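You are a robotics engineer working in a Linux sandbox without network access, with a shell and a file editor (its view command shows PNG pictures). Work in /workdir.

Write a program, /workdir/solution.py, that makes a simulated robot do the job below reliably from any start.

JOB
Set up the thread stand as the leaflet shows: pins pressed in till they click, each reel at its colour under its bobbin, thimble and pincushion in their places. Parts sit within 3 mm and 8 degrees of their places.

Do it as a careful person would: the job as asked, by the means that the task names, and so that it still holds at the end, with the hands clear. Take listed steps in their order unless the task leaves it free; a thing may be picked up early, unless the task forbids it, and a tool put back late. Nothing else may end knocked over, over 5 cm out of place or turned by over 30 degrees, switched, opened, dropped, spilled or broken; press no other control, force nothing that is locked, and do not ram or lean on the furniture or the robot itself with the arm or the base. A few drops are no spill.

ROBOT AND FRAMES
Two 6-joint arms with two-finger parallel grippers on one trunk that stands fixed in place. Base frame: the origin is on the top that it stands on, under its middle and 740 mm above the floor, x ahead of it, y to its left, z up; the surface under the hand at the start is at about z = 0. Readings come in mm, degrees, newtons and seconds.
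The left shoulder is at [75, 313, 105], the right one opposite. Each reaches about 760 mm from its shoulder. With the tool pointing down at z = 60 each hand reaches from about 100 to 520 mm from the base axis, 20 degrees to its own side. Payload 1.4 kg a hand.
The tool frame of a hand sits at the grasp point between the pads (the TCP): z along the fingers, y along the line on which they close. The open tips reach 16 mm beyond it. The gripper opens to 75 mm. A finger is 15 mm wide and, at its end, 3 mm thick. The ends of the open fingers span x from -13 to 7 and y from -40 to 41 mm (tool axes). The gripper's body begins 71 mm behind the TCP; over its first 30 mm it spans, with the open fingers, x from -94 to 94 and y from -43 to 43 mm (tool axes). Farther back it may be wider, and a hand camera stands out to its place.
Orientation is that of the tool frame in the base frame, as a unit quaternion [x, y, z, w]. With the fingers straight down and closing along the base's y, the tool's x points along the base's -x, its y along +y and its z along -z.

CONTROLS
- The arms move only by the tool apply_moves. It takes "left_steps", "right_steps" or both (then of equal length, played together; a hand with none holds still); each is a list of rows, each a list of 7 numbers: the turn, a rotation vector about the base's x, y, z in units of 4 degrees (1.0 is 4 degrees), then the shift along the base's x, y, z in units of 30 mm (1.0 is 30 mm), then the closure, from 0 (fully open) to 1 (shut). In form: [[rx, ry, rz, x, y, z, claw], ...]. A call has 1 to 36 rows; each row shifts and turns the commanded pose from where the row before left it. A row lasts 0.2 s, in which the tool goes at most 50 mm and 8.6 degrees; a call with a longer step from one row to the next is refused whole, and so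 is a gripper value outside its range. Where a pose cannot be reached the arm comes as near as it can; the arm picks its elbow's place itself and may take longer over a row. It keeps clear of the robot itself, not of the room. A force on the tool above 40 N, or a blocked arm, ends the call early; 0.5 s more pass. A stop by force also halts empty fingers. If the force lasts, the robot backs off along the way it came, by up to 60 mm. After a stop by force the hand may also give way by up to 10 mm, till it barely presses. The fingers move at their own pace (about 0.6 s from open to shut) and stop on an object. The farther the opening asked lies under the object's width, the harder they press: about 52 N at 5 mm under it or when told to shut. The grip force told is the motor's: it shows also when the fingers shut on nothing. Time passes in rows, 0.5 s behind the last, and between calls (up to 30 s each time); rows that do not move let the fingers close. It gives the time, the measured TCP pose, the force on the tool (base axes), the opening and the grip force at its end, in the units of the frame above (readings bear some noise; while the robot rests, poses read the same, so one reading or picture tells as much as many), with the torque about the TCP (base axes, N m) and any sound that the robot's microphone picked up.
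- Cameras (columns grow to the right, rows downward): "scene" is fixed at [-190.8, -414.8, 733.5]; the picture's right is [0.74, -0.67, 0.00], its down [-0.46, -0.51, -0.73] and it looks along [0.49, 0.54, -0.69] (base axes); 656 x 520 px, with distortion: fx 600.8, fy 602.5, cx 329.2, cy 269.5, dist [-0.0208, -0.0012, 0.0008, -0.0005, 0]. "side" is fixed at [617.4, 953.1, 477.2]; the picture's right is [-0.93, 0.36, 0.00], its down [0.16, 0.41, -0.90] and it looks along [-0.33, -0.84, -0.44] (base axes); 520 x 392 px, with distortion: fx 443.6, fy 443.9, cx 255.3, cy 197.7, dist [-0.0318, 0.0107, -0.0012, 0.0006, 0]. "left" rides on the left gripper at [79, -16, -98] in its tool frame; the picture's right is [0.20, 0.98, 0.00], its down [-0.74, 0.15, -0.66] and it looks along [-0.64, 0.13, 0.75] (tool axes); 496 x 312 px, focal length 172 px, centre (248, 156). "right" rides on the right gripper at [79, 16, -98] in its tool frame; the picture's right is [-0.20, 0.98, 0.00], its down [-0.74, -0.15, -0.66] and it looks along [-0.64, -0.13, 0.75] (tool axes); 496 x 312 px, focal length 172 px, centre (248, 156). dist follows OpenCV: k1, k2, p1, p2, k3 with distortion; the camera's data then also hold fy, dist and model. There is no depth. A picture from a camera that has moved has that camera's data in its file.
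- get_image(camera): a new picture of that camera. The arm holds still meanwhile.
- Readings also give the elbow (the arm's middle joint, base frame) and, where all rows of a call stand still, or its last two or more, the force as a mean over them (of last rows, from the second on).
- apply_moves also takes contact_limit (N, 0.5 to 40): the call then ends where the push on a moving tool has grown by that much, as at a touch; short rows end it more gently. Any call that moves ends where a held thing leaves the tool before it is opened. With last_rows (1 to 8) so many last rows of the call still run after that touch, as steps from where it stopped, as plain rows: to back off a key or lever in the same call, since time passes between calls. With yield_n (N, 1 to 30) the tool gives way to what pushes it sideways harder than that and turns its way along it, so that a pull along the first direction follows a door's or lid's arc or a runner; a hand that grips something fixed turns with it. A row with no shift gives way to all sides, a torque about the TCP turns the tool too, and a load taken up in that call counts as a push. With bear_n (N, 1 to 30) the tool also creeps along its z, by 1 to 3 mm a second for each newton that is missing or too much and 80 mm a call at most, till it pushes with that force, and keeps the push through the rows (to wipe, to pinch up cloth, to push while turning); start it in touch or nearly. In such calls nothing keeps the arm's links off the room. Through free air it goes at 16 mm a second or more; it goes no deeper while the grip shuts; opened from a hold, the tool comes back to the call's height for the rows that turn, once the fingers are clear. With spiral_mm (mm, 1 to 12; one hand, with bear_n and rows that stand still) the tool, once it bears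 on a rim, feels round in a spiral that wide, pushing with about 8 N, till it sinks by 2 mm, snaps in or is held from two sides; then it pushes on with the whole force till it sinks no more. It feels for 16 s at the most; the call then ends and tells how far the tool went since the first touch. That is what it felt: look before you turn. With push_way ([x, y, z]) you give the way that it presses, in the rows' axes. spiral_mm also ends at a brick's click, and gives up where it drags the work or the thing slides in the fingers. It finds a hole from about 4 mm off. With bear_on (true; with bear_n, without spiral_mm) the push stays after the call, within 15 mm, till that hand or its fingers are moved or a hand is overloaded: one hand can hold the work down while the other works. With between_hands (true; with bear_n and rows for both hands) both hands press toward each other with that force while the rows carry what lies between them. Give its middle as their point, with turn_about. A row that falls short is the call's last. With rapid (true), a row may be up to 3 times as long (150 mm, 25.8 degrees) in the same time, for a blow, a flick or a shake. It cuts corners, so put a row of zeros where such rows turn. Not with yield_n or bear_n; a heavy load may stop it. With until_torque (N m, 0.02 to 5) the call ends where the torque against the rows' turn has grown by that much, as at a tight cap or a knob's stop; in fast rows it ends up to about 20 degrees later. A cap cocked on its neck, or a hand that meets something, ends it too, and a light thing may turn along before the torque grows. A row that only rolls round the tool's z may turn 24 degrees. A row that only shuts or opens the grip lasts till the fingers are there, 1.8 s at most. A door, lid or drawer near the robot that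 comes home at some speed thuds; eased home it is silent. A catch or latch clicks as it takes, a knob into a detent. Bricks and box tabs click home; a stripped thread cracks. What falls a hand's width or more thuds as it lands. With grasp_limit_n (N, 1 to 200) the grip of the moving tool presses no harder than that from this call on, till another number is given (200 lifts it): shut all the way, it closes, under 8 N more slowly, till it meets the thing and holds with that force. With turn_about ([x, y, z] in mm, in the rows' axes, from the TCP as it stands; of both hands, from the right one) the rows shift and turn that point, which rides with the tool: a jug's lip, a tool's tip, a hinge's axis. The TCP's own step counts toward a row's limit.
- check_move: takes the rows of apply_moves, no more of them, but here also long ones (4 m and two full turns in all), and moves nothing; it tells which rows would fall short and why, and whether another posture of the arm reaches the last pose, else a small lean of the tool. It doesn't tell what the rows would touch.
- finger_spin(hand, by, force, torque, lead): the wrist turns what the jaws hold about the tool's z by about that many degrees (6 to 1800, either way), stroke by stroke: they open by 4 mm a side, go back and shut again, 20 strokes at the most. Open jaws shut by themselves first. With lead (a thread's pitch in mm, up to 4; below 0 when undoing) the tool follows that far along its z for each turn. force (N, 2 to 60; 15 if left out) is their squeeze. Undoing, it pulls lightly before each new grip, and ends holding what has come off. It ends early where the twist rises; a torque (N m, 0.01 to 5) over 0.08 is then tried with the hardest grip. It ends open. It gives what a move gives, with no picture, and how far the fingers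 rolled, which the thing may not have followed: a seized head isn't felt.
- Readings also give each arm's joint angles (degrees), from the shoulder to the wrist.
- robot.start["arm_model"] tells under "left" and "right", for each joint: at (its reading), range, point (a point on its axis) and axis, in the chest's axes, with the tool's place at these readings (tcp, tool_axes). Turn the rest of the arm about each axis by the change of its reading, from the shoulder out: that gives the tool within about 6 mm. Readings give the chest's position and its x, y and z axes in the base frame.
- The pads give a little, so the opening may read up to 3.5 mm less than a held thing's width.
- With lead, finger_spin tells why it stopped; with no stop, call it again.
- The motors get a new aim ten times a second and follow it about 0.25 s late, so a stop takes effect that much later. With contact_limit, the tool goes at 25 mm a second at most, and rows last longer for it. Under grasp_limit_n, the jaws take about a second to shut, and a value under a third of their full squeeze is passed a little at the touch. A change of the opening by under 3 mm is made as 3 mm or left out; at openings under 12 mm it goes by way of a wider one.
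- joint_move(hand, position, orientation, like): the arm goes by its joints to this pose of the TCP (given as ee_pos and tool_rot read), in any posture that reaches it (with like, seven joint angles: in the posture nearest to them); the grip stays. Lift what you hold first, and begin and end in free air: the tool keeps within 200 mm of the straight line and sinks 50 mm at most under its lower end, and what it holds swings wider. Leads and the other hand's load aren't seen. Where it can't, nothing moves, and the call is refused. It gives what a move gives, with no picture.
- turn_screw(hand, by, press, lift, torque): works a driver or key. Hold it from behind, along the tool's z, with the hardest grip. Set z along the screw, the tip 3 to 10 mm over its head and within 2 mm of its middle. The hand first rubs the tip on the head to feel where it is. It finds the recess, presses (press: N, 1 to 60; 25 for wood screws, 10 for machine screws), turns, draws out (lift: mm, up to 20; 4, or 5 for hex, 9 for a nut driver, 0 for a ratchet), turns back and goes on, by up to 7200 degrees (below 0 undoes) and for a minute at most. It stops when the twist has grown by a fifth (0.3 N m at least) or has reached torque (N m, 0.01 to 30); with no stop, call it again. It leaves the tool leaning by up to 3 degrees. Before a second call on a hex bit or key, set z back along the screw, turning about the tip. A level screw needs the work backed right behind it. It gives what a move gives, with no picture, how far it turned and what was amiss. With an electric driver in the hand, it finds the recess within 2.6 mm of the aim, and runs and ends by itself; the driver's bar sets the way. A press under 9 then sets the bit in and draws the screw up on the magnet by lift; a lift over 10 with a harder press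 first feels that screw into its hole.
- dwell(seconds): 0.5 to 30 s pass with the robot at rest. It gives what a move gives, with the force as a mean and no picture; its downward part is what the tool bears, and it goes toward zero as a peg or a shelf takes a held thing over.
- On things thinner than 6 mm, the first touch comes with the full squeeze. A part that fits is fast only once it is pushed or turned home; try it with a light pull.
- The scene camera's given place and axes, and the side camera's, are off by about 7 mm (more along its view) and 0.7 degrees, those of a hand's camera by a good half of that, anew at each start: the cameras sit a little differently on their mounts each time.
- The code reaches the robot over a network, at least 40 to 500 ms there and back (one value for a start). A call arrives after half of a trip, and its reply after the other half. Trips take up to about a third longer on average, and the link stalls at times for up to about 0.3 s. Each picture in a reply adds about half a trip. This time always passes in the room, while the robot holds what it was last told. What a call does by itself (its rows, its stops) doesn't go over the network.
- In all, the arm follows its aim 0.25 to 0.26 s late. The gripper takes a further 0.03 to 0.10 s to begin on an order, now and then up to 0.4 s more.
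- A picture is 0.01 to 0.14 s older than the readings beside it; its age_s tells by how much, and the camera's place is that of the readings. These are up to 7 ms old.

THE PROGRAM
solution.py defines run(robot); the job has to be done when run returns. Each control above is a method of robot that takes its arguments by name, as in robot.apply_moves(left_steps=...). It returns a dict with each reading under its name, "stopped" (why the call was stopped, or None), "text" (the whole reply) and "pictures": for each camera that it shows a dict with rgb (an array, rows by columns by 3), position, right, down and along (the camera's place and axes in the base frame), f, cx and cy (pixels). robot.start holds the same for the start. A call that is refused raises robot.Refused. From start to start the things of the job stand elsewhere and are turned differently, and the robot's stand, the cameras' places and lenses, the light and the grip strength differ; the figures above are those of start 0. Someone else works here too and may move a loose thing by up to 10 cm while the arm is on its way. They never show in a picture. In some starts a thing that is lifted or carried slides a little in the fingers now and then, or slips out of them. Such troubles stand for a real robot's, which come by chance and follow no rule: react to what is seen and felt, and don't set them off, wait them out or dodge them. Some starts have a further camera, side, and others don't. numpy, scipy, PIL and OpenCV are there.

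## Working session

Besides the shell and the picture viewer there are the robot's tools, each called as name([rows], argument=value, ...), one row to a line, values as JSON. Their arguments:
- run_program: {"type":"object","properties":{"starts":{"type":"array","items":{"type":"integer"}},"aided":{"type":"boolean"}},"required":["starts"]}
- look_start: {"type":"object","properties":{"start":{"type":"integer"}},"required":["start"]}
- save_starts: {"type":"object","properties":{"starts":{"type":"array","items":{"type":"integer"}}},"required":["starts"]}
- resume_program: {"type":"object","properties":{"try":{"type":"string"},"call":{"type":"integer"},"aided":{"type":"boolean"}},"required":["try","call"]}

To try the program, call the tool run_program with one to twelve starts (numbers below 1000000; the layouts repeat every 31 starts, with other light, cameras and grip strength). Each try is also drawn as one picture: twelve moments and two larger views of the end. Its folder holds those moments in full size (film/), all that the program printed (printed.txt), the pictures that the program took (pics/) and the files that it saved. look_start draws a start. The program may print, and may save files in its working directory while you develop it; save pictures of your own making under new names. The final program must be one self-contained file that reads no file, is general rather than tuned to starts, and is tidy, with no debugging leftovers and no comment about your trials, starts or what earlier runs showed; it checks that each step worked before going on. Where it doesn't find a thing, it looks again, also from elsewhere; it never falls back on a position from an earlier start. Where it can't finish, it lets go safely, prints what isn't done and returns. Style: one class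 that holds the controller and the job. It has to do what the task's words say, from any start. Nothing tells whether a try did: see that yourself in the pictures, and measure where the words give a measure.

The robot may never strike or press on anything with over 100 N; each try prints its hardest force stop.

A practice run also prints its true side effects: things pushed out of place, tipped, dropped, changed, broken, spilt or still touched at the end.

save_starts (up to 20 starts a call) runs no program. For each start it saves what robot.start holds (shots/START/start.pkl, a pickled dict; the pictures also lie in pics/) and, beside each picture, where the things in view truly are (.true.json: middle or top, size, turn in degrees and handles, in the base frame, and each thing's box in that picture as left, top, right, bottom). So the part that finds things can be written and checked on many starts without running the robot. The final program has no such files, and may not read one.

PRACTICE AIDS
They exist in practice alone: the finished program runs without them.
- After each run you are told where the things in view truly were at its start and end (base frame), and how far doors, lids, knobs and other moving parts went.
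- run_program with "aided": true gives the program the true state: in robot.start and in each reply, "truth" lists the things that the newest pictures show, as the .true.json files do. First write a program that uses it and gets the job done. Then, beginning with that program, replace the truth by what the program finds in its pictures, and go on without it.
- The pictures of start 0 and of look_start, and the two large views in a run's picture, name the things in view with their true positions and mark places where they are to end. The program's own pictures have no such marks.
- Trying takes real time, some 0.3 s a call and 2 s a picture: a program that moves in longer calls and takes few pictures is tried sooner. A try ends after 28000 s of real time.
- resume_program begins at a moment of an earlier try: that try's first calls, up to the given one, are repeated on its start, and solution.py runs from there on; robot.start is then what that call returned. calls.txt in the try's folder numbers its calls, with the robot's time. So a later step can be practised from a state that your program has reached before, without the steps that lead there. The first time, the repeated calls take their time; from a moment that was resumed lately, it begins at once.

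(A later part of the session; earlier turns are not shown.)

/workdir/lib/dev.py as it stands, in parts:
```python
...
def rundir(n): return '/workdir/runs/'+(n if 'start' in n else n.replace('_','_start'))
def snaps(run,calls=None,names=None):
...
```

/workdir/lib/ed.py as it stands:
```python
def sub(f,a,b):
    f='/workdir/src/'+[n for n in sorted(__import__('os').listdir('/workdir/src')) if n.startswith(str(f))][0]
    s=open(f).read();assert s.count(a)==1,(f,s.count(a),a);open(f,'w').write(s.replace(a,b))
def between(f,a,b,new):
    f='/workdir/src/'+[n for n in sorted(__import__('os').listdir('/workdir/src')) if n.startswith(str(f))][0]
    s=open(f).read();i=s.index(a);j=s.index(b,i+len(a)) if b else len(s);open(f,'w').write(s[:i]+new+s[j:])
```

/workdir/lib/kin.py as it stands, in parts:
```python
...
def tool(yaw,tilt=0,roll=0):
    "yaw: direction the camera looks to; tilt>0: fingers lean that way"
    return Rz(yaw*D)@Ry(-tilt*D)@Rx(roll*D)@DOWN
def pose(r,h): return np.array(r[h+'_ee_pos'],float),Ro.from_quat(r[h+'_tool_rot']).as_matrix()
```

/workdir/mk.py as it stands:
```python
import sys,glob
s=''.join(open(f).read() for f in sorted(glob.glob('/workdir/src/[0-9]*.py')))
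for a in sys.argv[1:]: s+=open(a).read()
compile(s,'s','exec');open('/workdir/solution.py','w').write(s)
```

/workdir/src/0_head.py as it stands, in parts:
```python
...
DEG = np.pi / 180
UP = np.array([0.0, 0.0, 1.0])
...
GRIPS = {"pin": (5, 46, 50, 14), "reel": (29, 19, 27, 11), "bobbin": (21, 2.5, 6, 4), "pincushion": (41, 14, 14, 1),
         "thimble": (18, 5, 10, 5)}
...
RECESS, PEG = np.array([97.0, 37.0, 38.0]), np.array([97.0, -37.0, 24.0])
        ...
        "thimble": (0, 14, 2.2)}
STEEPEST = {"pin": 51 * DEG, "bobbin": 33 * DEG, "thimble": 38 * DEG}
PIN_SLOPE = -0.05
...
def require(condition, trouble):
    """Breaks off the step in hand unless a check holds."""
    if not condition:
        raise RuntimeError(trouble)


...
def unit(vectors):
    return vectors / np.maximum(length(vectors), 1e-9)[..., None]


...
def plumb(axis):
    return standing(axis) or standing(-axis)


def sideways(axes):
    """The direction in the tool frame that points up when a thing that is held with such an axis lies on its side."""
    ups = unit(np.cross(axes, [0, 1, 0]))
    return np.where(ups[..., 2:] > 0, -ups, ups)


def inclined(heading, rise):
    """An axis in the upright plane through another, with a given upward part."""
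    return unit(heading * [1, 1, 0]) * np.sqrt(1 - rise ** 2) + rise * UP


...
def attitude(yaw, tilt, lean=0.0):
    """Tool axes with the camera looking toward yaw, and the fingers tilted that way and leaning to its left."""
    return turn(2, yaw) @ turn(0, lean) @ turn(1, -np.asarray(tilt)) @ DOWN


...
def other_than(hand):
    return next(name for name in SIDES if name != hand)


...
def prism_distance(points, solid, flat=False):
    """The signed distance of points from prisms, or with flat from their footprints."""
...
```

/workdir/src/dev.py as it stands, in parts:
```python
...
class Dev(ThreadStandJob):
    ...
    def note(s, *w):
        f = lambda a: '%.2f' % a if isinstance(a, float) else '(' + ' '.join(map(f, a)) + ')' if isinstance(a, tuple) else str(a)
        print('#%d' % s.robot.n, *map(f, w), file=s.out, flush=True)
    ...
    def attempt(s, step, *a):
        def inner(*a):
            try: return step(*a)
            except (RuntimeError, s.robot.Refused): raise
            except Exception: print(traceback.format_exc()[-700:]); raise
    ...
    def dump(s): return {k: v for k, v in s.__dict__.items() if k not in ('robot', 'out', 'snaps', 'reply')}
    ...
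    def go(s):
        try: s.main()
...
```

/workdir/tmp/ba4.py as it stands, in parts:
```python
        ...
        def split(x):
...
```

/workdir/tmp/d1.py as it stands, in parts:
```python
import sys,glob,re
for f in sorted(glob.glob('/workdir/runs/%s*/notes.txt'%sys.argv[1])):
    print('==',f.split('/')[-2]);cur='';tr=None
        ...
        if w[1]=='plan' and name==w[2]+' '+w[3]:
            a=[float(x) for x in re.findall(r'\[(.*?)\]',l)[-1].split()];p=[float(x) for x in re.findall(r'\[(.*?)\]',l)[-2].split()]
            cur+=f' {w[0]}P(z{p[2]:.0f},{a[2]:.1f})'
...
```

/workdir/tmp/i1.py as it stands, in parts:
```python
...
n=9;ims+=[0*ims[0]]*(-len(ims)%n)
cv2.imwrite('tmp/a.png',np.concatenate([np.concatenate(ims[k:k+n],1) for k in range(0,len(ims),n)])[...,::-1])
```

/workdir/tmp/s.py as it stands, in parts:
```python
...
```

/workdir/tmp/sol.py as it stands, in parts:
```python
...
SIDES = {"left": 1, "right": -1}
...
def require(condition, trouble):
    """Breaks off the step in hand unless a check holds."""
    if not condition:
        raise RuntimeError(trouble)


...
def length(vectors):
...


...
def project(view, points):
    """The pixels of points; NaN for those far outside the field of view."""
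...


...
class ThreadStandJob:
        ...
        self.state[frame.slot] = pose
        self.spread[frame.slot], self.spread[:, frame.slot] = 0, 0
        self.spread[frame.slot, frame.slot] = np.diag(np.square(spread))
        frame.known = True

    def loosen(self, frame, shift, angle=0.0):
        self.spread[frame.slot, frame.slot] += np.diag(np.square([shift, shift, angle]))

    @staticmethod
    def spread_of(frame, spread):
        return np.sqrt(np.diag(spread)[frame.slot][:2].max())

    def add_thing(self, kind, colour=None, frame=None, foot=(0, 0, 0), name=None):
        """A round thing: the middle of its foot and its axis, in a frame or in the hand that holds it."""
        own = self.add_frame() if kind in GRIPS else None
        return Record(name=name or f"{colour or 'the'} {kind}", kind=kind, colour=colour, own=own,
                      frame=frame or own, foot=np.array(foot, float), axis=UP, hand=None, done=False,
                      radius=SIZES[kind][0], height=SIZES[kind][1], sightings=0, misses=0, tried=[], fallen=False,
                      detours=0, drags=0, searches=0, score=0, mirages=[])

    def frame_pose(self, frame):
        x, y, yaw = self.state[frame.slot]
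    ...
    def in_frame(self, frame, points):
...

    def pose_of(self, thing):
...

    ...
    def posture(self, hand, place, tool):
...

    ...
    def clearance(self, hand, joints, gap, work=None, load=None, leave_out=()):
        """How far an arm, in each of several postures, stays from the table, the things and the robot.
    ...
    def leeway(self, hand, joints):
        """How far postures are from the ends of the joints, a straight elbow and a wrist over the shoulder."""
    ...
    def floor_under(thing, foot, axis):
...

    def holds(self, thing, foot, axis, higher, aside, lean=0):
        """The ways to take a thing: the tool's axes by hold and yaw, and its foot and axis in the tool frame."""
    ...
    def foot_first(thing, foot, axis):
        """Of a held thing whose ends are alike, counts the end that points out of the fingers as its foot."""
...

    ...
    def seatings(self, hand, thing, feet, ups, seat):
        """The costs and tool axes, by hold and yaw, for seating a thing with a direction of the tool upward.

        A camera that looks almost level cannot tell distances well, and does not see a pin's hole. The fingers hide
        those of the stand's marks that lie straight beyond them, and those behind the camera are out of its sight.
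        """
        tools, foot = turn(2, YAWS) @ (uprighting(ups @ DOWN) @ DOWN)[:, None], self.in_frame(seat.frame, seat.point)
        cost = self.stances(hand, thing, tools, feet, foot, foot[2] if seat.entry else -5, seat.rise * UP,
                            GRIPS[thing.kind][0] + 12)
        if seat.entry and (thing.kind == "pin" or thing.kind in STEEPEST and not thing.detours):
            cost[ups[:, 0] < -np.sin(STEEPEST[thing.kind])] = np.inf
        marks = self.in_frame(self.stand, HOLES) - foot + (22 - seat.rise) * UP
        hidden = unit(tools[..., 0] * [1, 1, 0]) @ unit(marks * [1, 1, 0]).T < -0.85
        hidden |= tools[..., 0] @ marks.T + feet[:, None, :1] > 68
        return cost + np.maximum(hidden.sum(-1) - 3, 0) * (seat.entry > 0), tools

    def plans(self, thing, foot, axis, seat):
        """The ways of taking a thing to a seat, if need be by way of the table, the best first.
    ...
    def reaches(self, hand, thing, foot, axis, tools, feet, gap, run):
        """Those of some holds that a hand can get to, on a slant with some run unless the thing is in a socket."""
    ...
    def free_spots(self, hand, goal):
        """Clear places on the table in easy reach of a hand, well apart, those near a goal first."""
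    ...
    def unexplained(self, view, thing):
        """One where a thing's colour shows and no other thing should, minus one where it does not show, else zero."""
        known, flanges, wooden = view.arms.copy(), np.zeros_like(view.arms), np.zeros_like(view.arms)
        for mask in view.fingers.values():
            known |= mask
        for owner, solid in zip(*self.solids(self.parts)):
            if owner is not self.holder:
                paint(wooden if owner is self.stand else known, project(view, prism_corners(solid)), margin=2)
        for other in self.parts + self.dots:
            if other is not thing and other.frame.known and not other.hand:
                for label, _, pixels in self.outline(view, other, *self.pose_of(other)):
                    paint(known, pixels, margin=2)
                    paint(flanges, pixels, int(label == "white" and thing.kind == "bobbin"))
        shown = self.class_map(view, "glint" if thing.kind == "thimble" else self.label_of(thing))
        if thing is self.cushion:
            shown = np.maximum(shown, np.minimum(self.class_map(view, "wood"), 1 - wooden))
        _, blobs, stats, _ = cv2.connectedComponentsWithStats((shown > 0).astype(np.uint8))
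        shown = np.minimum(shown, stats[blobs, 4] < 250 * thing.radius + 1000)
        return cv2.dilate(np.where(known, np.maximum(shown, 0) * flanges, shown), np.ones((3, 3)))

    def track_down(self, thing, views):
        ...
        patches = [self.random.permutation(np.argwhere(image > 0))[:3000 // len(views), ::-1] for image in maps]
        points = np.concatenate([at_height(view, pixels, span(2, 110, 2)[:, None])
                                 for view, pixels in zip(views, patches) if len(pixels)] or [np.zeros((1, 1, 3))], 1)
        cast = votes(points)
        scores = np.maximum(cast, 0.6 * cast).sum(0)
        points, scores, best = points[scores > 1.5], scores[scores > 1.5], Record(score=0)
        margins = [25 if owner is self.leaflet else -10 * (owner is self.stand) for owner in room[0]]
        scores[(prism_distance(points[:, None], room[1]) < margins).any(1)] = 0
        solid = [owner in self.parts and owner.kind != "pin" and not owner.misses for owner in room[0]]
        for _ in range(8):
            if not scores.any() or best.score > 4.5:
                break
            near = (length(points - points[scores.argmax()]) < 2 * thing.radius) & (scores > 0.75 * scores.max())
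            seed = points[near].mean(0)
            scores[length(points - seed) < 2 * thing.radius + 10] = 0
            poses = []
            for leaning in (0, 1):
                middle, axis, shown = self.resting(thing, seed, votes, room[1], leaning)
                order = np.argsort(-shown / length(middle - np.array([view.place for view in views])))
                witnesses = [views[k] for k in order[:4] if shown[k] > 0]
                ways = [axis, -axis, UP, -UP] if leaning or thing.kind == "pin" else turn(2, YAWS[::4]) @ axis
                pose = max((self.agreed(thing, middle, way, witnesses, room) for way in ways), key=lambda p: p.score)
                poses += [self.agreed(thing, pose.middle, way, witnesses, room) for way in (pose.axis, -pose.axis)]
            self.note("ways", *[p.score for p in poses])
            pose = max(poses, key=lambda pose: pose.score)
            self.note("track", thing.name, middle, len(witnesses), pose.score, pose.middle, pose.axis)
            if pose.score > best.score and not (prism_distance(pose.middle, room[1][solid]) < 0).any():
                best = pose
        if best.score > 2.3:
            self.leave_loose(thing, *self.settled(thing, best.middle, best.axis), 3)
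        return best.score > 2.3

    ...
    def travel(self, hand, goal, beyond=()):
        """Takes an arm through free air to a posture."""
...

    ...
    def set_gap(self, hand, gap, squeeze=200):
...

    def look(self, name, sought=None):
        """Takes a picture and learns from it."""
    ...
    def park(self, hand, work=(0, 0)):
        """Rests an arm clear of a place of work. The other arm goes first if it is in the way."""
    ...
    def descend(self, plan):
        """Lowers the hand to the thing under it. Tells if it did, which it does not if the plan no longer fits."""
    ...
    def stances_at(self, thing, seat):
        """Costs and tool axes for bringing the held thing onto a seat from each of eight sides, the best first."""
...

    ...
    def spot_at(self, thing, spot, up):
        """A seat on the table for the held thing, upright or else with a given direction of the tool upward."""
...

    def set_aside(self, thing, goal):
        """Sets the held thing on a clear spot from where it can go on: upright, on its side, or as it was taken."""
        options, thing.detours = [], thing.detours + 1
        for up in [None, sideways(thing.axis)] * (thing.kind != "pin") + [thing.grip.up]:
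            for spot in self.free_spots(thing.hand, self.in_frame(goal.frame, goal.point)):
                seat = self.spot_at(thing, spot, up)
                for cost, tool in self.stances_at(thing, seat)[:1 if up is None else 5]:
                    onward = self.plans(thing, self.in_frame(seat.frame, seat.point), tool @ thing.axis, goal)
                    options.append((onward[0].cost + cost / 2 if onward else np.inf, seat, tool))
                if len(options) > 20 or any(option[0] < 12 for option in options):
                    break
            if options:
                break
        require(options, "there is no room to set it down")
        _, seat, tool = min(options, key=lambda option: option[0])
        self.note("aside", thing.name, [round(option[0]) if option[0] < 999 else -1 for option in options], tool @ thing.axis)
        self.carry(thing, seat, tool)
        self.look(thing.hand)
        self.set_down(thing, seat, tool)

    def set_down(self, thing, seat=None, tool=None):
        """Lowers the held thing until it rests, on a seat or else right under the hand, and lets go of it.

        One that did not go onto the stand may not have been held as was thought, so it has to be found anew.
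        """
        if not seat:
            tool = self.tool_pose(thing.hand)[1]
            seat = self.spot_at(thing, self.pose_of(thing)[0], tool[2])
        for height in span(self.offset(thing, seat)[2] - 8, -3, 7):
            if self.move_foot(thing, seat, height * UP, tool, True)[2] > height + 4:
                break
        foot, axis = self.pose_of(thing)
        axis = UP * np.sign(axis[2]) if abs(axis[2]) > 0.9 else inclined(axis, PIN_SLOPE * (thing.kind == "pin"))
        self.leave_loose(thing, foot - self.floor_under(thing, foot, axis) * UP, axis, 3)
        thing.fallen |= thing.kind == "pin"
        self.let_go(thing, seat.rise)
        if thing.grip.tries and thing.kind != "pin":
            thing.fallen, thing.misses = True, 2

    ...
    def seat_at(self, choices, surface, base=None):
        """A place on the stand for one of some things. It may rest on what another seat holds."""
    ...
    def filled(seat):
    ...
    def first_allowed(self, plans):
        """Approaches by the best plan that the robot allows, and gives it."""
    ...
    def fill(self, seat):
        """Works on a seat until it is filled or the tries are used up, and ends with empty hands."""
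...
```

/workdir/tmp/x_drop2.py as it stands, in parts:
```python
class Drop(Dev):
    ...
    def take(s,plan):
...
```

```bash
cd /workdir && grep -n "def prism_distance" -A16 src/0_head.py && PYTHONPATH=lib python - <<'E'
from ed import *
sub('3_vision','''            if owner is not self.holder:
''','''            if owner is not self.holder or thing is self.thimble:
''')
sub('3_vision','''        solid = [owner in self.parts and owner.kind != "pin" and not owner.misses for owner in room[0]]
''','''        depths = [0 if owner in self.parts and owner.kind != "pin" and not owner.misses
                  else -7 if owner is self.holder else -np.inf for owner in room[0]]
''')
sub('3_vision','(prism_distance(pose.middle, room[1][solid]) < 0).any()','(prism_distance(pose.middle, room[1]) < depths).any()')
sub('5_job','''        """Sets the held thing on a clear spot from where it can go on: upright, on its side, or as it was taken."""
        options, thing.detours = [], thing.detours + 1
        for up in [None, sideways(thing.axis)] * (thing.kind != "pin") + [thing.grip.up]:
''','''        """Sets the held thing down on a clear spot from where it can go on to its goal.

        It is set upright if it can be, or so nearly that it rocks upright, else on its side or as it was taken.
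        """
        options, thing.detours = [], thing.detours + 1
        for up in [None, unit(thing.axis - UP / 2)] * (thing.kind != "pin") + [sideways(thing.axis), thing.grip.up]:
''')
sub('5_job','''                for cost, tool in self.stances_at(thing, seat)[:1 if up is None else 5]:
                    onward = self.plans(thing, self.in_frame(seat.frame, seat.point), tool @ thing.axis, goal)
''','''                for cost, tool in self.stances_at(thing, seat)[:5]:
                    axis = self.at_rest(thing, tool @ thing.axis)
                    onward = self.plans(thing, spot - self.floor_under(thing, np.zeros(3), axis) * UP, axis, goal)
''')
sub('5_job','''                    options.append((onward[0].cost + cost / 2 if onward else np.inf, seat, tool))
''','''                    options.append((onward[0].cost + cost / 2 if onward else np.inf, seat, tool))
                    if plumb(axis):
                        break
''')
sub('5_job','''        axis = UP * np.sign(axis[2]) if abs(axis[2]) > 0.9 else inclined(axis, PIN_SLOPE * (thing.kind == "pin"))
''','''        axis = self.at_rest(thing, axis)
''')
sub('5_job','''    def set_aside(self, thing, goal):''','''    @staticmethod
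    def at_rest(thing, axis):
        """The axis that a thing takes on when it is let go on the table."""
        return UP * np.sign(axis[2]) if abs(axis[2]) > 0.9 else inclined(axis, PIN_SLOPE * (thing.kind == "pin"))

    def set_aside(self, thing, goal):''')
sub('2_room','thing.kind in STEEPEST and not thing.detours','thing.kind in STEEPEST and thing.detours < 3')
sub('0_head','"thimble": 38 * DEG}','"thimble": 38 * DEG, "pincushion": 45 * DEG}')
E
cat > tmp/i2.py <<'E'
import sys;sys.path[:0]=['/workdir/lib']
from dev import *
J,name,pic=next(snaps('049_312',[696]))
for t in (J.thimble,J.bobbins[0],J.reels[0],J.cushion):
    foot,axis=np.array([260,380,t.radius]),np.array([0,1.,0])
    tools,feet,axes=J.holds(t,foot,axis,0,0);hf,ha=J.foot_first(t,feet,axes)
    rows=sorted({o.row for o in J.reaches('left',t,foot,axis,tools,feet,GRIPS[t.kind][0]+10,1.5)})
    out=[]
    for r in rows:
        ang=np.arctan2(-ha[r,0],-ha[r,2])/DEG
        if abs(ang)>76: continue
        t.hand,t.foot,t.axis='left',hf[r],ha[r]
        c=[min([s[0] for s in J.stances_at(t,J.spot_at(t,np.array([300.,330,0]),up))],default=-1) for up in (None,unit(t.axis-UP/2))]
        out.append('%d:%.0f/%.0f'%(ang,*c))
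    t.hand=None;print(t.kind,*out)
E
python tmp/i2.py
```

```text
283:def prism_distance(points, solid, flat=False):
284-    """The signed distance of points from prisms, or with flat from their footprints."""
285-    x, y, yaw, half_x, half_y, radius, bottom, top, slope = np.transpose(solid)
286-    dx, dy = points[..., 0] - x, points[..., 1] - y
287-    along, aside = dx * np.cos(yaw) + dy * np.sin(yaw), dy * np.cos(yaw) - dx * np.sin(yaw)
288-    a, b = np.abs(along) - half_x, np.abs(aside) - half_y
289-    level = np.hypot(np.maximum(a, 0), np.maximum(b, 0)) + np.minimum(np.maximum(a, b), 0) - radius
290-    if flat:
291-        return level
292-    over = np.maximum((points[..., 2] - top - slope * along) / np.hypot(1, slope), bottom - points[..., 2])
293-    return np.where((level > 0) & (over > 0) & (slope == 0), np.hypot(level, over), np.maximum(level, over))
294-
295-
296-def prism_corners(solid):
297-    x, y, yaw, half_x, half_y, radius, bottom, top, slope = solid
298-    angles = (np.arange(16) + 0.5) * np.pi / 8
299-    rim = np.c_[np.cos(angles), np.sin(angles)]
thimble 55:-1/0 60:-1/0 65:-1/0 70:-1/0 75:-1/6
bobbin 55:-1/-1 60:-1/-1 65:-1/-1 70:-1/-1 75:-1/-1 -75:-1/-1 -70:-1/-1 -65:-1/-1 -60:-1/-1 -55:-1/-1 -50:-1/-1 -45:-1/-1 -40:-1/-1 55:-1/-1 60:-1/-1 65:-1/-1 70:-1/-1 75:-1/-1
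reel 55:2/0 60:-1/0 65:-1/0 70:-1/0 75:-1/0 -75:-1/-1 -70:-1/-1 -65:-1/-1 -60:-1/0 -55:-1/0 -50:-1/0 -45:-1/0 -40:-1/0 55:-1/0 60:-1/0 65:-1/0 70:-1/0 75:-1/0
pincushion 70:-1/0 75:-1/0
```

```bash
cd /workdir && PYTHONPATH=lib python - <<'E'
from ed import *
sub('2_room','''        if seat.entry and (thing.kind == "pin" or thing.kind in STEEPEST and thing.detours < 3):
            cost[ups[:, 0] < -np.sin(STEEPEST[thing.kind])] = np.inf
''','''        steepest, patience = STEEPEST[thing.kind]
        if seat.entry and thing.detours < patience:
            cost[ups[:, 0] < -np.sin(steepest * DEG)] = np.inf
''')
sub('0_head','''STEEPEST = {"pin": 51 * DEG, "bobbin": 33 * DEG, "thimble": 38 * DEG, "pincushion": 45 * DEG}
''','''
# By how many degrees the hand may lean toward its camera at a seat, until a thing has been set aside so many times.
STEEPEST = {"pin": (51, np.inf), "reel": (90, 0), "bobbin": (33, 1), "pincushion": (45, 3), "thimble": (38, 3)}
''')
E
sed -n 88,104p src/0_head.py
cat > tmp/x_toss.py <<'E'

class Toss(Dev):
    """Test harness: leaves pins, reels and bobbins alone, and lets the thimble or the cushion go over the table again and again."""
    def assemble(s):
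        rng=np.random.default_rng(int(abs(s.robot.start['left_ee_pos'][0])*10))
        for k,t in enumerate([s.thimble,s.thimble,s.cushion,s.thimble]):
            seat=s.seat_at([t],PEG if t is s.thimble else RECESS)
            def toss():
                t.done=False;t.tried=[]
                plan=s.first_allowed(s.plans(t,*s.pose_of(t),seat));require(s.descend(plan),'again');s.take(plan);hand=t.hand
                for _ in range(200):
                    spots=s.free_spots(hand,np.array([rng.uniform(150,400),rng.uniform(-300,300),0]))
                    place=spots[0]+[0,0,rng.uniform(60,130)];tool=attitude(rng.uniform(0,6.28),rng.uniform(-60,75)*DEG)
                    j=s.posture(hand,place,tool)
                    if s.leeway(hand,j)>3*DEG and s.clearance(hand,j[None],60,load=t)>12 and (tool@t.axis)[2]<.8: break
                s.park(other_than(hand),place);s.travel(hand,j);s.note('DROP',t.name,*s.pose_of(t))
                s.set_gap(hand,s.arms[hand].gap+3);s.set_gap(hand,0);require(False,'dropped')
            if s.attempt(toss)!='dropped': s.attempt(toss)
            t.detours=0;n=s.robot.n
            for _ in range(3): s.fill(seat)
            print(t.name,n,s.robot.n-n,s.filled(seat) or seat.trouble)
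            if not s.filled(seat): break
        return []
def run(robot): Toss(robot).go()
E
python mk.py src/dev.py tmp/x_toss.py
```

```text
# How a thing goes on: its foot's height over the surface when seated, how far over that it enters,
# and how far off the middle it still finds its way.
FITS = {"pin": (-14, 14, 1.3), "reel": (1.5, 63.5, 2.2), "bobbin": (43.5, 21.5, 1.9), "pincushion": (0, 10, 1.4),
        "thimble": (0, 14, 2.2)}

# By how many degrees the hand may lean toward its camera at a seat, until a thing has been set aside so many times.
STEEPEST = {"pin": (51, np.inf), "reel": (90, 0), "bobbin": (33, 1), "pincushion": (45, 3), "thimble": (38, 3)}
PIN_SLOPE = -0.05
LEAFLET_LEAN = 28 * DEG
MAST_LEAN = -0.33
DETOUR, CRAMPED = 25.0, 7.0


def require(condition, trouble):
    """Breaks off the step in hand unless a check holds."""
    if not condition:
```

run_program(starts=[319,320,321,322,323,324])

```text
start 319: the program ran to its end; ended at 1118 s after 514 calls; force stops 0; side effects: none; picture: runs/053_start319/film.png
truly, at the start (base frame, mm): thread stand middle [229.0, -66.0, 24.0], turned 179.0 degrees; red cotton reel middle [308.0, 74.0, 21.0], turned -59.0 degrees; red wound bobbin middle [111.0, -419.0, 6.0], turned 84.0 degrees; yellow cotton reel middle [337.0, 190.0, 21.0], turned -118.0 degrees; yellow wound bobbin middle [231.0, -464.0, 6.0], turned -56.0 degrees; green cotton reel middle [345.0, 286.0, 21.0], turned -83.0 degrees; green wound bobbin middle [111.0, -232.0, 6.0], turned 1.0 degrees; blue cotton reel middle [153.0, 106.0, 21.0], turned 151.0 degrees; blue wound bobbin middle [232.0, -406.0, 6.0], turned 157.0 degrees; purple cotton reel middle [218.0, 153.0, 21.0], turned 34.0 degrees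; purple wound bobbin middle [158.0, -426.0, 6.0], turned -160.0 degrees; pink cotton reel middle [247.0, 280.0, 21.0], turned -80.0 degrees; pink wound bobbin middle [305.0, -190.0, 6.0], turned -113.0 degrees; steel thimble middle [68.0, 66.0, 11.0], turned -150.0 degrees; red pincushion middle [166.0, 224.0, 19.0], turned -78.0 degrees; brass reel pin middle [415.0, -332.0, 48.0], turned -102.0 degrees
truly, at the end (base frame, mm): thread stand middle [229.0, -66.0, 24.0], turned 179.0 degrees; red cotton reel middle [308.0, 74.0, 21.0], turned -59.0 degrees; red wound bobbin middle [111.0, -419.0, 6.0], turned 84.0 degrees; yellow cotton reel middle [337.0, 190.0, 21.0], turned -118.0 degrees; yellow wound bobbin middle [231.0, -464.0, 6.0], turned -56.0 degrees; green cotton reel middle [345.0, 286.0, 21.0], turned -83.0 degrees; green wound bobbin middle [111.0, -232.0, 6.0], turned 1.0 degrees; blue cotton reel middle [153.0, 106.0, 21.0], turned 151.0 degrees; blue wound bobbin middle [232.0, -406.0, 6.0], turned 157.0 degrees; purple cotton reel middle [218.0, 153.0, 21.0], turned 34.0 degrees; purple wound bobbin middle [158.0, -426.0, 6.0], turned -160.0 degrees; pink cotton reel middle [247.0, 280.0, 21.0], turned -80.0 degrees; pink wound bobbin middle [305.0, -190.0, 6.0], turned -113.0 degrees; steel thimble middle [134.0, -27.0, 35.0], turned 14.0 degrees; red pincushion middle [132.0, -100.0, 57.0], turned -72.0 degrees; brass reel pin middle [415.0, -332.0, 48.0], turned -102.0 degrees
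the thimble 104 111 True
the thimble 236 40 True
the pincushion 311 145 True
the thimble 474 37 True

start 320: the program ran to its end; ended at 2062 s after 878 calls; force stops 0; side effects: none; picture: runs/053_start320/film.png
truly, at the start (base frame, mm): thread stand middle [282.0, -131.0, 24.0], turned -39.0 degrees; red cotton reel middle [375.0, 202.0, 21.0], turned -143.0 degrees; red wound bobbin middle [111.0, -444.0, 6.0], turned 133.0 degrees; yellow cotton reel middle [213.0, 132.0, 21.0], turned 180.0 degrees; yellow wound bobbin middle [124.0, -490.0, 6.0], turned 65.0 degrees; green cotton reel middle [366.0, 268.0, 21.0], turned -46.0 degrees; green wound bobbin middle [166.0, -337.0, 6.0], turned -98.0 degrees; blue cotton reel middle [286.0, 109.0, 21.0], turned -60.0 degrees; blue wound bobbin middle [233.0, -391.0, 6.0], turned -100.0 degrees; purple cotton reel middle [438.0, 46.0, 21.0], turned 159.0 degrees; purple wound bobbin middle [186.0, -391.0, 6.0], turned 48.0 degrees; pink cotton reel middle [294.0, 286.0, 21.0], turned 100.0 degrees; pink wound bobbin middle [244.0, -348.0, 6.0], turned -111.0 degrees; steel thimble middle [355.0, 53.0, 11.0], turned 79.0 degrees; red pincushion middle [105.0, 90.0, 19.0], turned -128.0 degrees; brass reel pin middle [378.0, -344.0, 48.0], turned -92.0 degrees
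truly, at the end (base frame, mm): thread stand middle [282.0, -131.0, 24.0], turned -39.0 degrees; red cotton reel middle [375.0, 202.0, 21.0], turned -143.0 degrees; red wound bobbin middle [111.0, -444.0, 6.0], turned 133.0 degrees; yellow cotton reel middle [213.0, 132.0, 21.0], turned 180.0 degrees; yellow wound bobbin middle [124.0, -490.0, 6.0], turned 65.0 degrees; green cotton reel middle [366.0, 268.0, 21.0], turned -46.0 degrees; green wound bobbin middle [166.0, -337.0, 6.0], turned -98.0 degrees; blue cotton reel middle [286.0, 109.0, 21.0], turned -60.0 degrees; blue wound bobbin middle [191.0, -436.0, 6.0], turned -101.0 degrees; purple cotton reel middle [438.0, 46.0, 21.0], turned 159.0 degrees; purple wound bobbin middle [186.0, -391.0, 6.0], turned 48.0 degrees; pink cotton reel middle [294.0, 286.0, 21.0], turned 100.0 degrees; pink wound bobbin middle [244.0, -348.0, 6.0], turned -111.0 degrees; steel thimble middle [335.0, -222.0, 35.0], turned -65.0 degrees; red pincushion middle [381.0, -163.0, 57.0], turned 159.0 degrees; brass reel pin middle [378.0, -344.0, 48.0], turned -92.0 degrees
the thimble 113 140 True
the thimble 273 382 True
the pincushion 676 119 True
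the thimble 812 63 True

start 321: the program ran to its end; ended at 641 s after 328 calls; force stops 0; side effects: none; picture: runs/053_start321/film.png
truly, at the start (base frame, mm): thread stand middle [340.0, 235.0, 24.0], turned -174.0 degrees; red cotton reel middle [450.0, 562.0, 21.0], turned 126.0 degrees; red wound bobbin middle [223.0, 40.0, 6.0], turned -168.0 degrees; yellow cotton reel middle [158.0, 414.0, 21.0], turned -107.0 degrees; yellow wound bobbin middle [305.0, -162.0, 6.0], turned -137.0 degrees; green cotton reel middle [341.0, 578.0, 21.0], turned 0.0 degrees; green wound bobbin middle [108.0, 164.0, 6.0], turned -128.0 degrees; blue cotton reel middle [366.0, 425.0, 21.0], turned 177.0 degrees; blue wound bobbin middle [166.0, 33.0, 6.0], turned -80.0 degrees; purple cotton reel middle [471.0, 446.0, 21.0], turned -42.0 degrees; purple wound bobbin middle [71.0, 26.0, 6.0], turned -33.0 degrees; pink cotton reel middle [170.0, 655.0, 21.0], turned -116.0 degrees; pink wound bobbin middle [285.0, 14.0, 6.0], turned 69.0 degrees; steel thimble middle [205.0, 488.0, 11.0], turned 138.0 degrees; red pincushion middle [93.0, 439.0, 19.0], turned -125.0 degrees; brass reel pin middle [370.0, 51.0, 48.0], turned -88.0 degrees
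truly, at the end (base frame, mm): thread stand middle [340.0, 235.0, 24.0], turned -174.0 degrees; red cotton reel middle [450.0, 562.0, 21.0], turned 126.0 degrees; red wound bobbin middle [223.0, 40.0, 6.0], turned -168.0 degrees; yellow cotton reel middle [158.0, 414.0, 21.0], turned -107.0 degrees; yellow wound bobbin middle [305.0, -162.0, 6.0], turned -137.0 degrees; green cotton reel middle [341.0, 578.0, 21.0], turned 0.0 degrees; green wound bobbin middle [108.0, 164.0, 6.0], turned -128.0 degrees; blue cotton reel middle [366.0, 425.0, 21.0], turned 177.0 degrees; blue wound bobbin middle [166.0, 33.0, 6.0], turned -80.0 degrees; purple cotton reel middle [471.0, 446.0, 21.0], turned -42.0 degrees; purple wound bobbin middle [71.0, 26.0, 6.0], turned -33.0 degrees; pink cotton reel middle [170.0, 655.0, 21.0], turned -116.0 degrees; pink wound bobbin middle [284.0, 15.0, 6.0], turned 69.0 degrees; steel thimble middle [182.0, 106.0, 9.0], turned -90.0 degrees; red pincushion middle [93.0, 439.0, 19.0], turned -125.0 degrees; brass reel pin middle [370.0, 51.0, 48.0], turned -88.0 degrees
the thimble 99 49 True
the thimble 167 158 no hand can take it

start 322: the program ran to its end; ended at 2378 s after 1087 calls; force stops 0; side effects: none; picture: runs/053_start322/film.png
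truly, at the start (base frame, mm): thread stand middle [241.0, 7.0, 24.0], turned 86.0 degrees; red cotton reel middle [358.0, 307.0, 21.0], turned -134.0 degrees; red wound bobbin middle [147.0, -335.0, 6.0], turned 12.0 degrees; yellow cotton reel middle [422.0, 251.0, 21.0], turned -74.0 degrees; yellow wound bobbin middle [266.0, -372.0, 6.0], turned -85.0 degrees; green cotton reel middle [440.0, 323.0, 21.0], turned -109.0 degrees; green wound bobbin middle [94.0, -59.0, 6.0], turned -162.0 degrees; blue cotton reel middle [158.0, 200.0, 21.0], turned 105.0 degrees; blue wound bobbin middle [196.0, -201.0, 6.0], turned -86.0 degrees; purple cotton reel middle [379.0, 169.0, 21.0], turned 68.0 degrees; purple wound bobbin middle [250.0, -311.0, 6.0], turned -2.0 degrees; pink cotton reel middle [377.0, 368.0, 21.0], turned -20.0 degrees; pink wound bobbin middle [360.0, -73.0, 6.0], turned 173.0 degrees; steel thimble middle [110.0, 111.0, 11.0], turned -113.0 degrees; red pincushion middle [191.0, 280.0, 19.0], turned -130.0 degrees; brass reel pin middle [355.0, -241.0, 48.0], turned -108.0 degrees
truly, at the end (base frame, mm): 
the thimble 100 985 it did not get to its seat

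start 323: the program ran to its end; ended at 1746 s after 846 calls; force stops 0; side effects: none; picture: runs/053_start323/film.png
truly, at the start (base frame, mm): thread stand middle [276.0, 126.0, 24.0], turned 82.0 degrees; red cotton reel middle [369.0, 416.0, 21.0], turned -74.0 degrees; red wound bobbin middle [93.0, -127.0, 6.0], turned -11.0 degrees; yellow cotton reel middle [347.0, 365.0, 21.0], turned -168.0 degrees; yellow wound bobbin middle [144.0, -224.0, 6.0], turned -159.0 degrees; green cotton reel middle [456.0, 503.0, 21.0], turned 169.0 degrees; green wound bobbin middle [101.0, 38.0, 6.0], turned -56.0 degrees; blue cotton reel middle [146.0, 271.0, 21.0], turned 93.0 degrees; blue wound bobbin middle [249.0, -130.0, 6.0], turned -111.0 degrees; purple cotton reel middle [455.0, 294.0, 21.0], turned -13.0 degrees; purple wound bobbin middle [87.0, -14.0, 6.0], turned 29.0 degrees; pink cotton reel middle [381.0, 496.0, 21.0], turned -174.0 degrees; pink wound bobbin middle [249.0, -75.0, 6.0], turned -112.0 degrees; steel thimble middle [274.0, 374.0, 11.0], turned -141.0 degrees; red pincushion middle [167.0, 431.0, 19.0], turned -99.0 degrees; brass reel pin middle [348.0, -77.0, 48.0], turned -80.0 degrees
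truly, at the end (base frame, mm): thread stand middle [276.0, 126.0, 24.0], turned 82.0 degrees; red cotton reel middle [369.0, 416.0, 21.0], turned -74.0 degrees; red wound bobbin middle [93.0, -127.0, 6.0], turned -11.0 degrees; yellow cotton reel middle [347.0, 365.0, 21.0], turned -168.0 degrees; yellow wound bobbin middle [144.0, -224.0, 6.0], turned -159.0 degrees; green cotton reel middle [456.0, 503.0, 21.0], turned 169.0 degrees; green wound bobbin middle [101.0, 38.0, 6.0], turned -56.0 degrees; blue cotton reel middle [146.0, 271.0, 21.0], turned 93.0 degrees; blue wound bobbin middle [249.0, -130.0, 6.0], turned -111.0 degrees; purple cotton reel middle [455.0, 294.0, 21.0], turned -13.0 degrees; purple wound bobbin middle [87.0, -14.0, 6.0], turned 29.0 degrees; pink cotton reel middle [381.0, 496.0, 21.0], turned -174.0 degrees; pink wound bobbin middle [249.0, -75.0, 6.0], turned -112.0 degrees; steel thimble middle [429.0, 140.0, 11.0], turned -96.0 degrees; red pincushion middle [167.0, 431.0, 19.0], turned -99.0 degrees; brass reel pin middle [348.0, -77.0, 48.0], turned -80.0 degrees
the thimble 95 748 it did not get to its seat

start 324: the program ran to its end; ended at 2038 s after 1026 calls; force stops 0; side effects: none; picture: runs/053_start324/film.png
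truly, at the start (base frame, mm): thread stand middle [256.0, 100.0, 24.0], turned 7.0 degrees; red cotton reel middle [377.0, 327.0, 21.0], turned -158.0 degrees; red wound bobbin middle [329.0, -321.0, 6.0], turned -23.0 degrees; yellow cotton reel middle [264.0, 386.0, 21.0], turned -35.0 degrees; yellow wound bobbin middle [209.0, -186.0, 6.0], turned 156.0 degrees; green cotton reel middle [486.0, 417.0, 21.0], turned 158.0 degrees; green wound bobbin middle [203.0, -38.0, 6.0], turned -12.0 degrees; blue cotton reel middle [410.0, 233.0, 21.0], turned -41.0 degrees; blue wound bobbin middle [328.0, -32.0, 6.0], turned -133.0 degrees; purple cotton reel middle [345.0, 278.0, 21.0], turned 91.0 degrees; purple wound bobbin middle [80.0, -52.0, 6.0], turned 168.0 degrees; pink cotton reel middle [292.0, 321.0, 21.0], turned -36.0 degrees; pink wound bobbin middle [265.0, -104.0, 6.0], turned 74.0 degrees; steel thimble middle [144.0, 271.0, 11.0], turned -53.0 degrees; red pincushion middle [203.0, 367.0, 19.0], turned -92.0 degrees; brass reel pin middle [400.0, -123.0, 48.0], turned -114.0 degrees
truly, at the end (base frame, mm): thread stand middle [256.0, 100.0, 24.0], turned 7.0 degrees; red cotton reel middle [377.0, 327.0, 21.0], turned -158.0 degrees; red wound bobbin middle [329.0, -321.0, 6.0], turned -23.0 degrees; yellow cotton reel middle [264.0, 386.0, 21.0], turned -35.0 degrees; yellow wound bobbin middle [209.0, -186.0, 6.0], turned 156.0 degrees; green cotton reel middle [486.0, 417.0, 21.0], turned 158.0 degrees; green wound bobbin middle [202.0, -38.0, 6.0], turned -11.0 degrees; blue cotton reel middle [410.0, 233.0, 21.0], turned -41.0 degrees; blue wound bobbin middle [328.0, -32.0, 6.0], turned -133.0 degrees; purple cotton reel middle [345.0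, 278.0, 21.0], turned 91.0 degrees; purple wound bobbin middle [80.0, -52.0, 6.0], turned 168.0 degrees; pink cotton reel middle [292.0, 321.0, 21.0], turned -36.0 degrees; pink wound bobbin middle [265.0, -104.0, 6.0], turned 74.0 degrees; steel thimble middle [356.0, 76.0, 35.0], turned -49.0 degrees; red pincushion middle [347.0, 149.0, 57.0], turned -95.0 degrees; brass reel pin middle [400.0, -123.0, 48.0], turned -114.0 degrees
the thimble 103 217 True
the thimble 341 175 True
the pincushion 539 65 True
the thimble 624 399 True
```

```bash
cd /workdir; F="ways,take,confirm,dab,down,load,barred,hover,stance"; python tmp/s.py 053_323 95 520 $F | grep -v "track .* 0 \[" | uniq -f1 | sed -E 's/aside the thimble \[[^]]*\]/aside/; s/the thimble //; s/RuntimeError//' | cut -c1-125 | head -80
```

```text
#107 track [349 271 16.6] 4 5.8 [349 272 10.4] [-.57 .81 -.12] 
#111 plan 45 left [.15 -.21 -.97] [-.86 1.2 1.0] 28 [355 263 9.5] [-.57 .82 .00] 
#118 shut 15.1 
#120 aside [.37 -.10 .92] 
#134 placed 1 
#138 plan 35 left [-.09 .02 -1.0] [.00 .00 1.0] 34 [357 294 9.5] [.98 -.22 .00] 
#139 TROUBLE ('it is not where it was seen') thud 
#150 track [348 297 12.2] 4 6.7 [350 296 7.1] [-.98 .20 .02] 
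#154 plan 37 left [.49 -.10 -.87] [.00 .00 1.0] 34 [361 293 9.5] [-.98 .20 .00] 
#161 shut 17.4 
#163 aside [.02 .29 .96] 
#176 placed 1 
#180 plan .04 left [.17 -.04 -.98] [.00 .00 1.0] 34 [430 198 .00] [.00 .00 1.0] 
#186 shut 17.4 
#240 TROUBLE ('it does not go in') thud 
#241 aside [.00 -.00 1.0] 
#254 placed 0 
#265 track [354 294 13.9] 4 5.9 [353 293 13.6] [-.00 .00 1.0] 
#268 plan .83 left [.13 -.22 -.97] [.00 .00 1.0] 34 [353 293 .00] [.00 .00 1.0] 
#271 TROUBLE ('it is not where it was seen') thud 
#283 track [355 293 14.7] 4 6.2 [353 294 13.9] [-.00 .00 1.0] 
#287 plan .94 left [.00 .09 -1.0] [.00 .00 1.0] 34 [353 294 .00] [.00 .00 1.0] 
#294 shut 17.4 
#300 slid [-1.4 .87 21.9] [-.03 .00 -1.0] [-1.4 .48 17.3] [.05 .03 -1.0] .52 .73 
#346 slid [-3.0 .82 19.9] [.05 .03 -1.0] [-1.3 .09 16.8] [.07 .05 -1.0] .44 .84 
#348 TROUBLE ('it went down beside its seat') thud 
#349 aside [.00 -.00 1.0] 
#362 placed 0 
#373 track [357 295 13.2] 4 6.1 [354 293 14.8] [-.03 .10 .99] 
#377 plan 2.7 left [.00 .00 -1.0] [.00 .00 1.0] 34 [354 293 .00] [.00 .00 1.0] 
#383 shut 17.4 
#436 TROUBLE ('it does not go in') thud 
#437 aside [.00 .00 1.0] 
#441 slid [-4.3 .41 20.1] [.06 .00 -1.0] [-3.4 .09 16.3] [.15 .01 -.99] .47 .69 
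#451 placed 0 
#462 track [358 300 13.5] 4 5.8 [356 300 9.7] [.01 -.00 -1.0] 
#466 plan 29.3 left [.74 -.20 -.64] [.00 .00 1.0] 34 [356 300 22.0] [.00 .00 -1.0] 
#474 shut 17.4 
#476 slid [-3.8 .00 4.6] [.77 .00 .64] [.48 .25 6.2] [.79 -.00 .62] .30 .80 
#476 aside [-.03 -.00 -1.0] 
#489 placed 1 
#493 plan 28.6 left [-.00 -.57 -.82] [.00 .00 1.0] 34 [283 422 22.0] [.00 .00 -1.0] 
#501 shut 17.4 
#503 aside [.00 .01 -1.0] 
#516 placed 0 
```

```bash
cd /workdir && cat > tmp/i3.py <<'E'
import sys;sys.path[:0]=['/workdir/lib']
from dev import *
ims=[]
for spec in sys.argv[1:]:
    run,a,b=spec.split(':');last=None
    for J,name,pic in snaps(run,range(int(a),int(b)),('left','right')):
        t=J.thimble
        if not(t.frame.known or t.hand) and last is None: continue
        v=J.look(name)
        if t.frame.known or t.hand: last=J.pose_of(t)
        foot,ax=last;mid=foot+ax*11;px=project(v,mid)
        if not (np.abs(px-v.size/2)<v.size/2).all(): continue
        R=int(np.clip(24*172/length(mid-v.place),14,40));o=(px-R).astype(int);s=160/(2*R)
        a=cv2.resize(cv2.warpAffine(np.clip(v.image,0,255).astype(np.uint8),np.c_[np.eye(2),-o],(2*R,2*R)),(160,160),interpolation=cv2.INTER_CUBIC)
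        for k,p in enumerate((foot,foot+ax*21)): cv2.circle(a,tuple(((project(v,p)-o+.5)*s).astype(int)),2,((0,255,0),(255,0,0))[k],-1)
        cv2.putText(a,'%d %.1f'%(J.n,ax[2]),(3,14),0,.5,(0,0,255),1);ims.append(a)
n=12;ims=ims[:72];ims+=[0*ims[0]]*(-len(ims)%n)
cv2.imwrite('tmp/a.png',np.concatenate([np.concatenate(ims[k:k+n],1) for k in range(0,len(ims),n)])[...,::-1])
E
python tmp/i3.py 053_323:70:195 053_323:252:298 053_323:462:505
```

```text
(no output)
```

View /workdir/tmp/a.png

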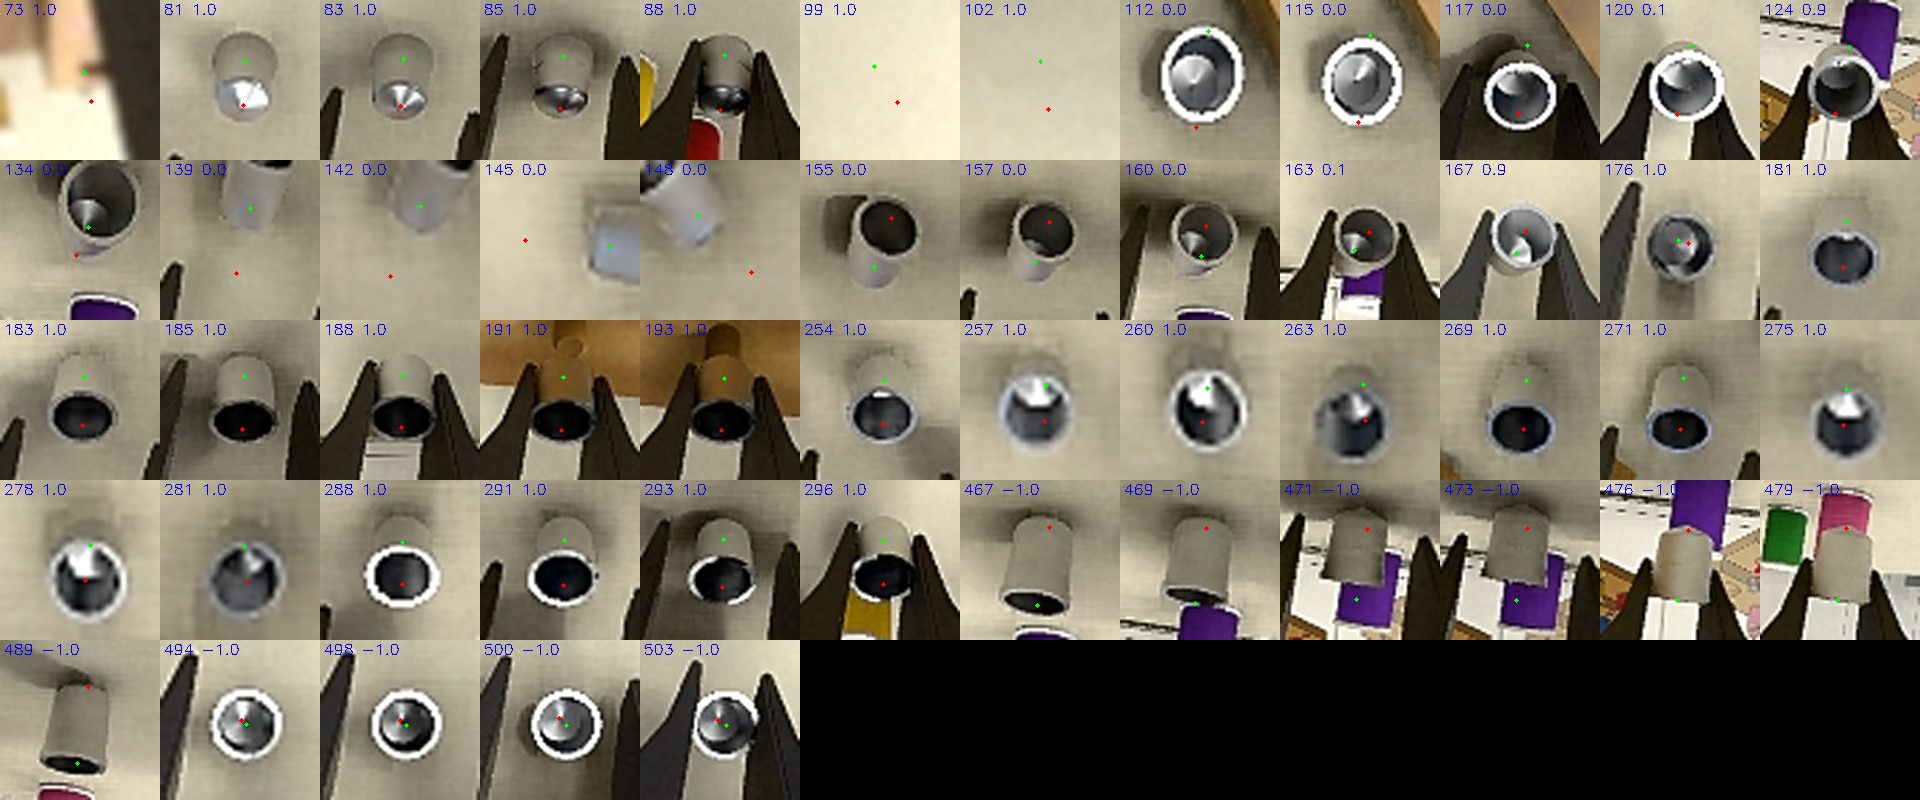

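```bash
cd /workdir && python tmp/d1.py 053 420 | sed 's/the_camera_does_not_see_past_it./NOSEE/g; s/something_is_in_its_way[^ ]*/INWAY/g; s/it_went_down_beside[^ ]*/BESIDE/g'; cat > tmp/i4.py <<'E'
import sys,re;sys.path[:0]=['/workdir/lib']
from dev import *
# one row per track_down of the thimble: the close views that preceded it
rows=[];cases=[]
for run in sys.argv[1:]:
    for l in open(rundir(run)+'/notes.txt'):
        w=l.split()
        if w[1]=='track' and w[3]=='thimble':
            b=re.findall(r'\[(.*?)\]',l);sc=float(l.split(']')[1].split()[1])
            if sc>3.5: cases.append((run,int(w[0][1:]),np.array(b[1].split(),float),np.array(b[2].split(),float),sc))
out=[]
for run in sys.argv[1:]:
    mine={c[1]:c for c in cases if c[0]==run};want={n-k:n for n in mine for k in range(0,14)};pack={}
    for J,name,pic in snaps(run,want): pack.setdefault(want[J.n],[]).append((J,J.look(name)))
    for n,p in pack.items():
        vs=[v for _,v in p];hand=[v for v in vs if v.name in SIDES][-3:];vs=hand+[v for v in vs if v.name not in SIDES][-2:]
        J=p[-1][0];J.robot=None
        for v in vs: v.maps.clear();v.image=v.image.astype(np.float16);v.seen=[]
        out.append((mine[n],J.__dict__,vs))
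pickle.dump(out,open('tmp/thim.pkl','wb'));print(len(out))
ims=[]
for k,(c,_,vs) in enumerate(out):
    for v in ([v for v in vs if v.name in SIDES]*3)[:3]:
        px=np.nan_to_num(project(v,c[2]));R=int(np.clip(22*172/length(c[2]-v.place),12,40));o=(px-R).astype(int)
        a=cv2.resize(cv2.warpAffine(np.clip(v.image,0,255).astype(np.uint8),np.c_[np.eye(2),-o],(2*R,2*R)),(106,106),interpolation=cv2.INTER_CUBIC)
        s=106/(2*R)
        for j,q in enumerate((-10,10)): cv2.circle(a,tuple(((np.nan_to_num(project(v,c[2]+q*c[3]))-o+.5)*s).astype(int)),1,((0,255,0),(255,0,0))[j],-1)
        ims.append(a)
    cv2.putText(ims[-3],'%d: %.1f'%(k,c[3][2]),(2,12),0,.45,(0,0,255),1);ims[-1][:,-3:]=0
n=18;ims+=[0*ims[0]]*(-len(ims)%n)
cv2.imwrite('tmp/a.png',np.concatenate([np.concatenate(ims[k:k+n],1) for k in range(0,len(ims),n)])[...,::-1])
E
python tmp/i4.py 053_319 053_320 053_321 053_322 053_323 053_324 052_320 052_321 052_323 052_324 052_325
```

```text
== 053_start319
#100 the thimble:  #120P(z-4,0.4) the_fingers_do_not_get_to_it')_N #135P(z-4,0.4) NW #151P(z10,0.0) down #176P(z0,1.0) NW #196P(z0,1.0) SEAT
#232 the thimble:  #251P(z0,1.0) SEAT
#307 the pincushion:  #326P(z0,1.0) NOSEE down #432P(z0,1.0) SEAT
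#470 the thimble:  #491P(z0,1.0) SEAT
== 053_start320
#109 the thimble:  #135P(z3,0.9) NW #158P(z9,0.2) down #191P(z10,0.0) down #228P(z0,1.0) SEAT
#269 the thimble:  #295P(z7,0.7) down #323P(z0,1.0) NW #340P(z9,0.2) NW #363P(z9,0.3) NW #388P(z14,-0.2) #391P(z14,-0.2) NW #398P(z14,-0.2) NW #404P(z14,-0.2) NW #420P(z10,0.0) down #446P(z10,0.0) NW #466P(z10,0.0) down #492P(z10,0.0) NW #513P(z10,0.0) NOSEE down #633P(z0,1.0) SEAT
#672 the pincushion:  #697P(z37,-1.0) down #735P(z21,0.0) down #775P(z0,1.0) SEAT
#808 the thimble:  #829P(z10,0.0) down #854P(z0,1.0) #857P(z0,1.0) SEAT
== 053_start321
#95 the thimble:  #120P(z0,1.0) SEAT
#163 the thimble:  #184P(z34,0.0) MISS NOHAND NOHAND NOHAND NOHAND NOHAND NOHAND NOHAND NOHAND NOHAND NOHAND NOHAND NOHAND NOHAND NOHAND NOHAND NOHAND NOHAND NOHAND NOHAND NOHAND NOHAND NOHAND NOHAND
== 053_start322
#96 the thimble:  #116P(z8,0.6) NW #137P(z10,0.0) down #169P(z10,0.0) down #195P(z0,1.0) NW #211P(z9,0.2) NW #217P(z9,0.2) down #241P(z10,0.0) NOSEE down #350P(z9,0.4) MOVED #356P(z9,0.4) NW #376P(z10,0.
== 053_start323
#91 the thimble:  #111P(z10,0.0) down #138P(z10,0.0) NW #154P(z10,0.0) down #180P(z0,1.0) NOGO down #268P(z0,1.0) NW #287P(z0,1.0) BESIDE down #377P(z0,1.0) NOGO down #466P(z22,-1.0) down #493P(z22,-1.0) 
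== 053_start324
#98 the thimble:  #118P(z10,0.0) down #147P(z10,0.0) NW #153P(z10,0.0) NW #169P(z0,1.0) NOGO down #271P(z10,0.0) down #300P(z0,1.0) SEAT
#337 the thimble:  #367P(z52,0.0) NW #376P(z52,0.0) NW #384P(z52,0.0) NW #401P(z0,1.0) NW #424P(z48,0.0) MISS #460P(z9,0.3) #463P(z9,0.3) down #492P(z0,1.0) SEAT
#534 the pincushion:  #555P(z21,0.0) down #582P(z0,1.0) #585P(z0,1.0) SEAT
#620 the thimble:  #640P(z8,0.5) #643P(z8,0.5) down #670P(z0,1.0) NW #690P(z0,1.0) BESIDE down #792P(z15,0.0) MOVED #798P(z15,0.0) down #826P(z0,1.0) NW #842P(z-4,0.5) #846P(z-4,0.5) NW #866P(z9,0.2) MISS
73
```

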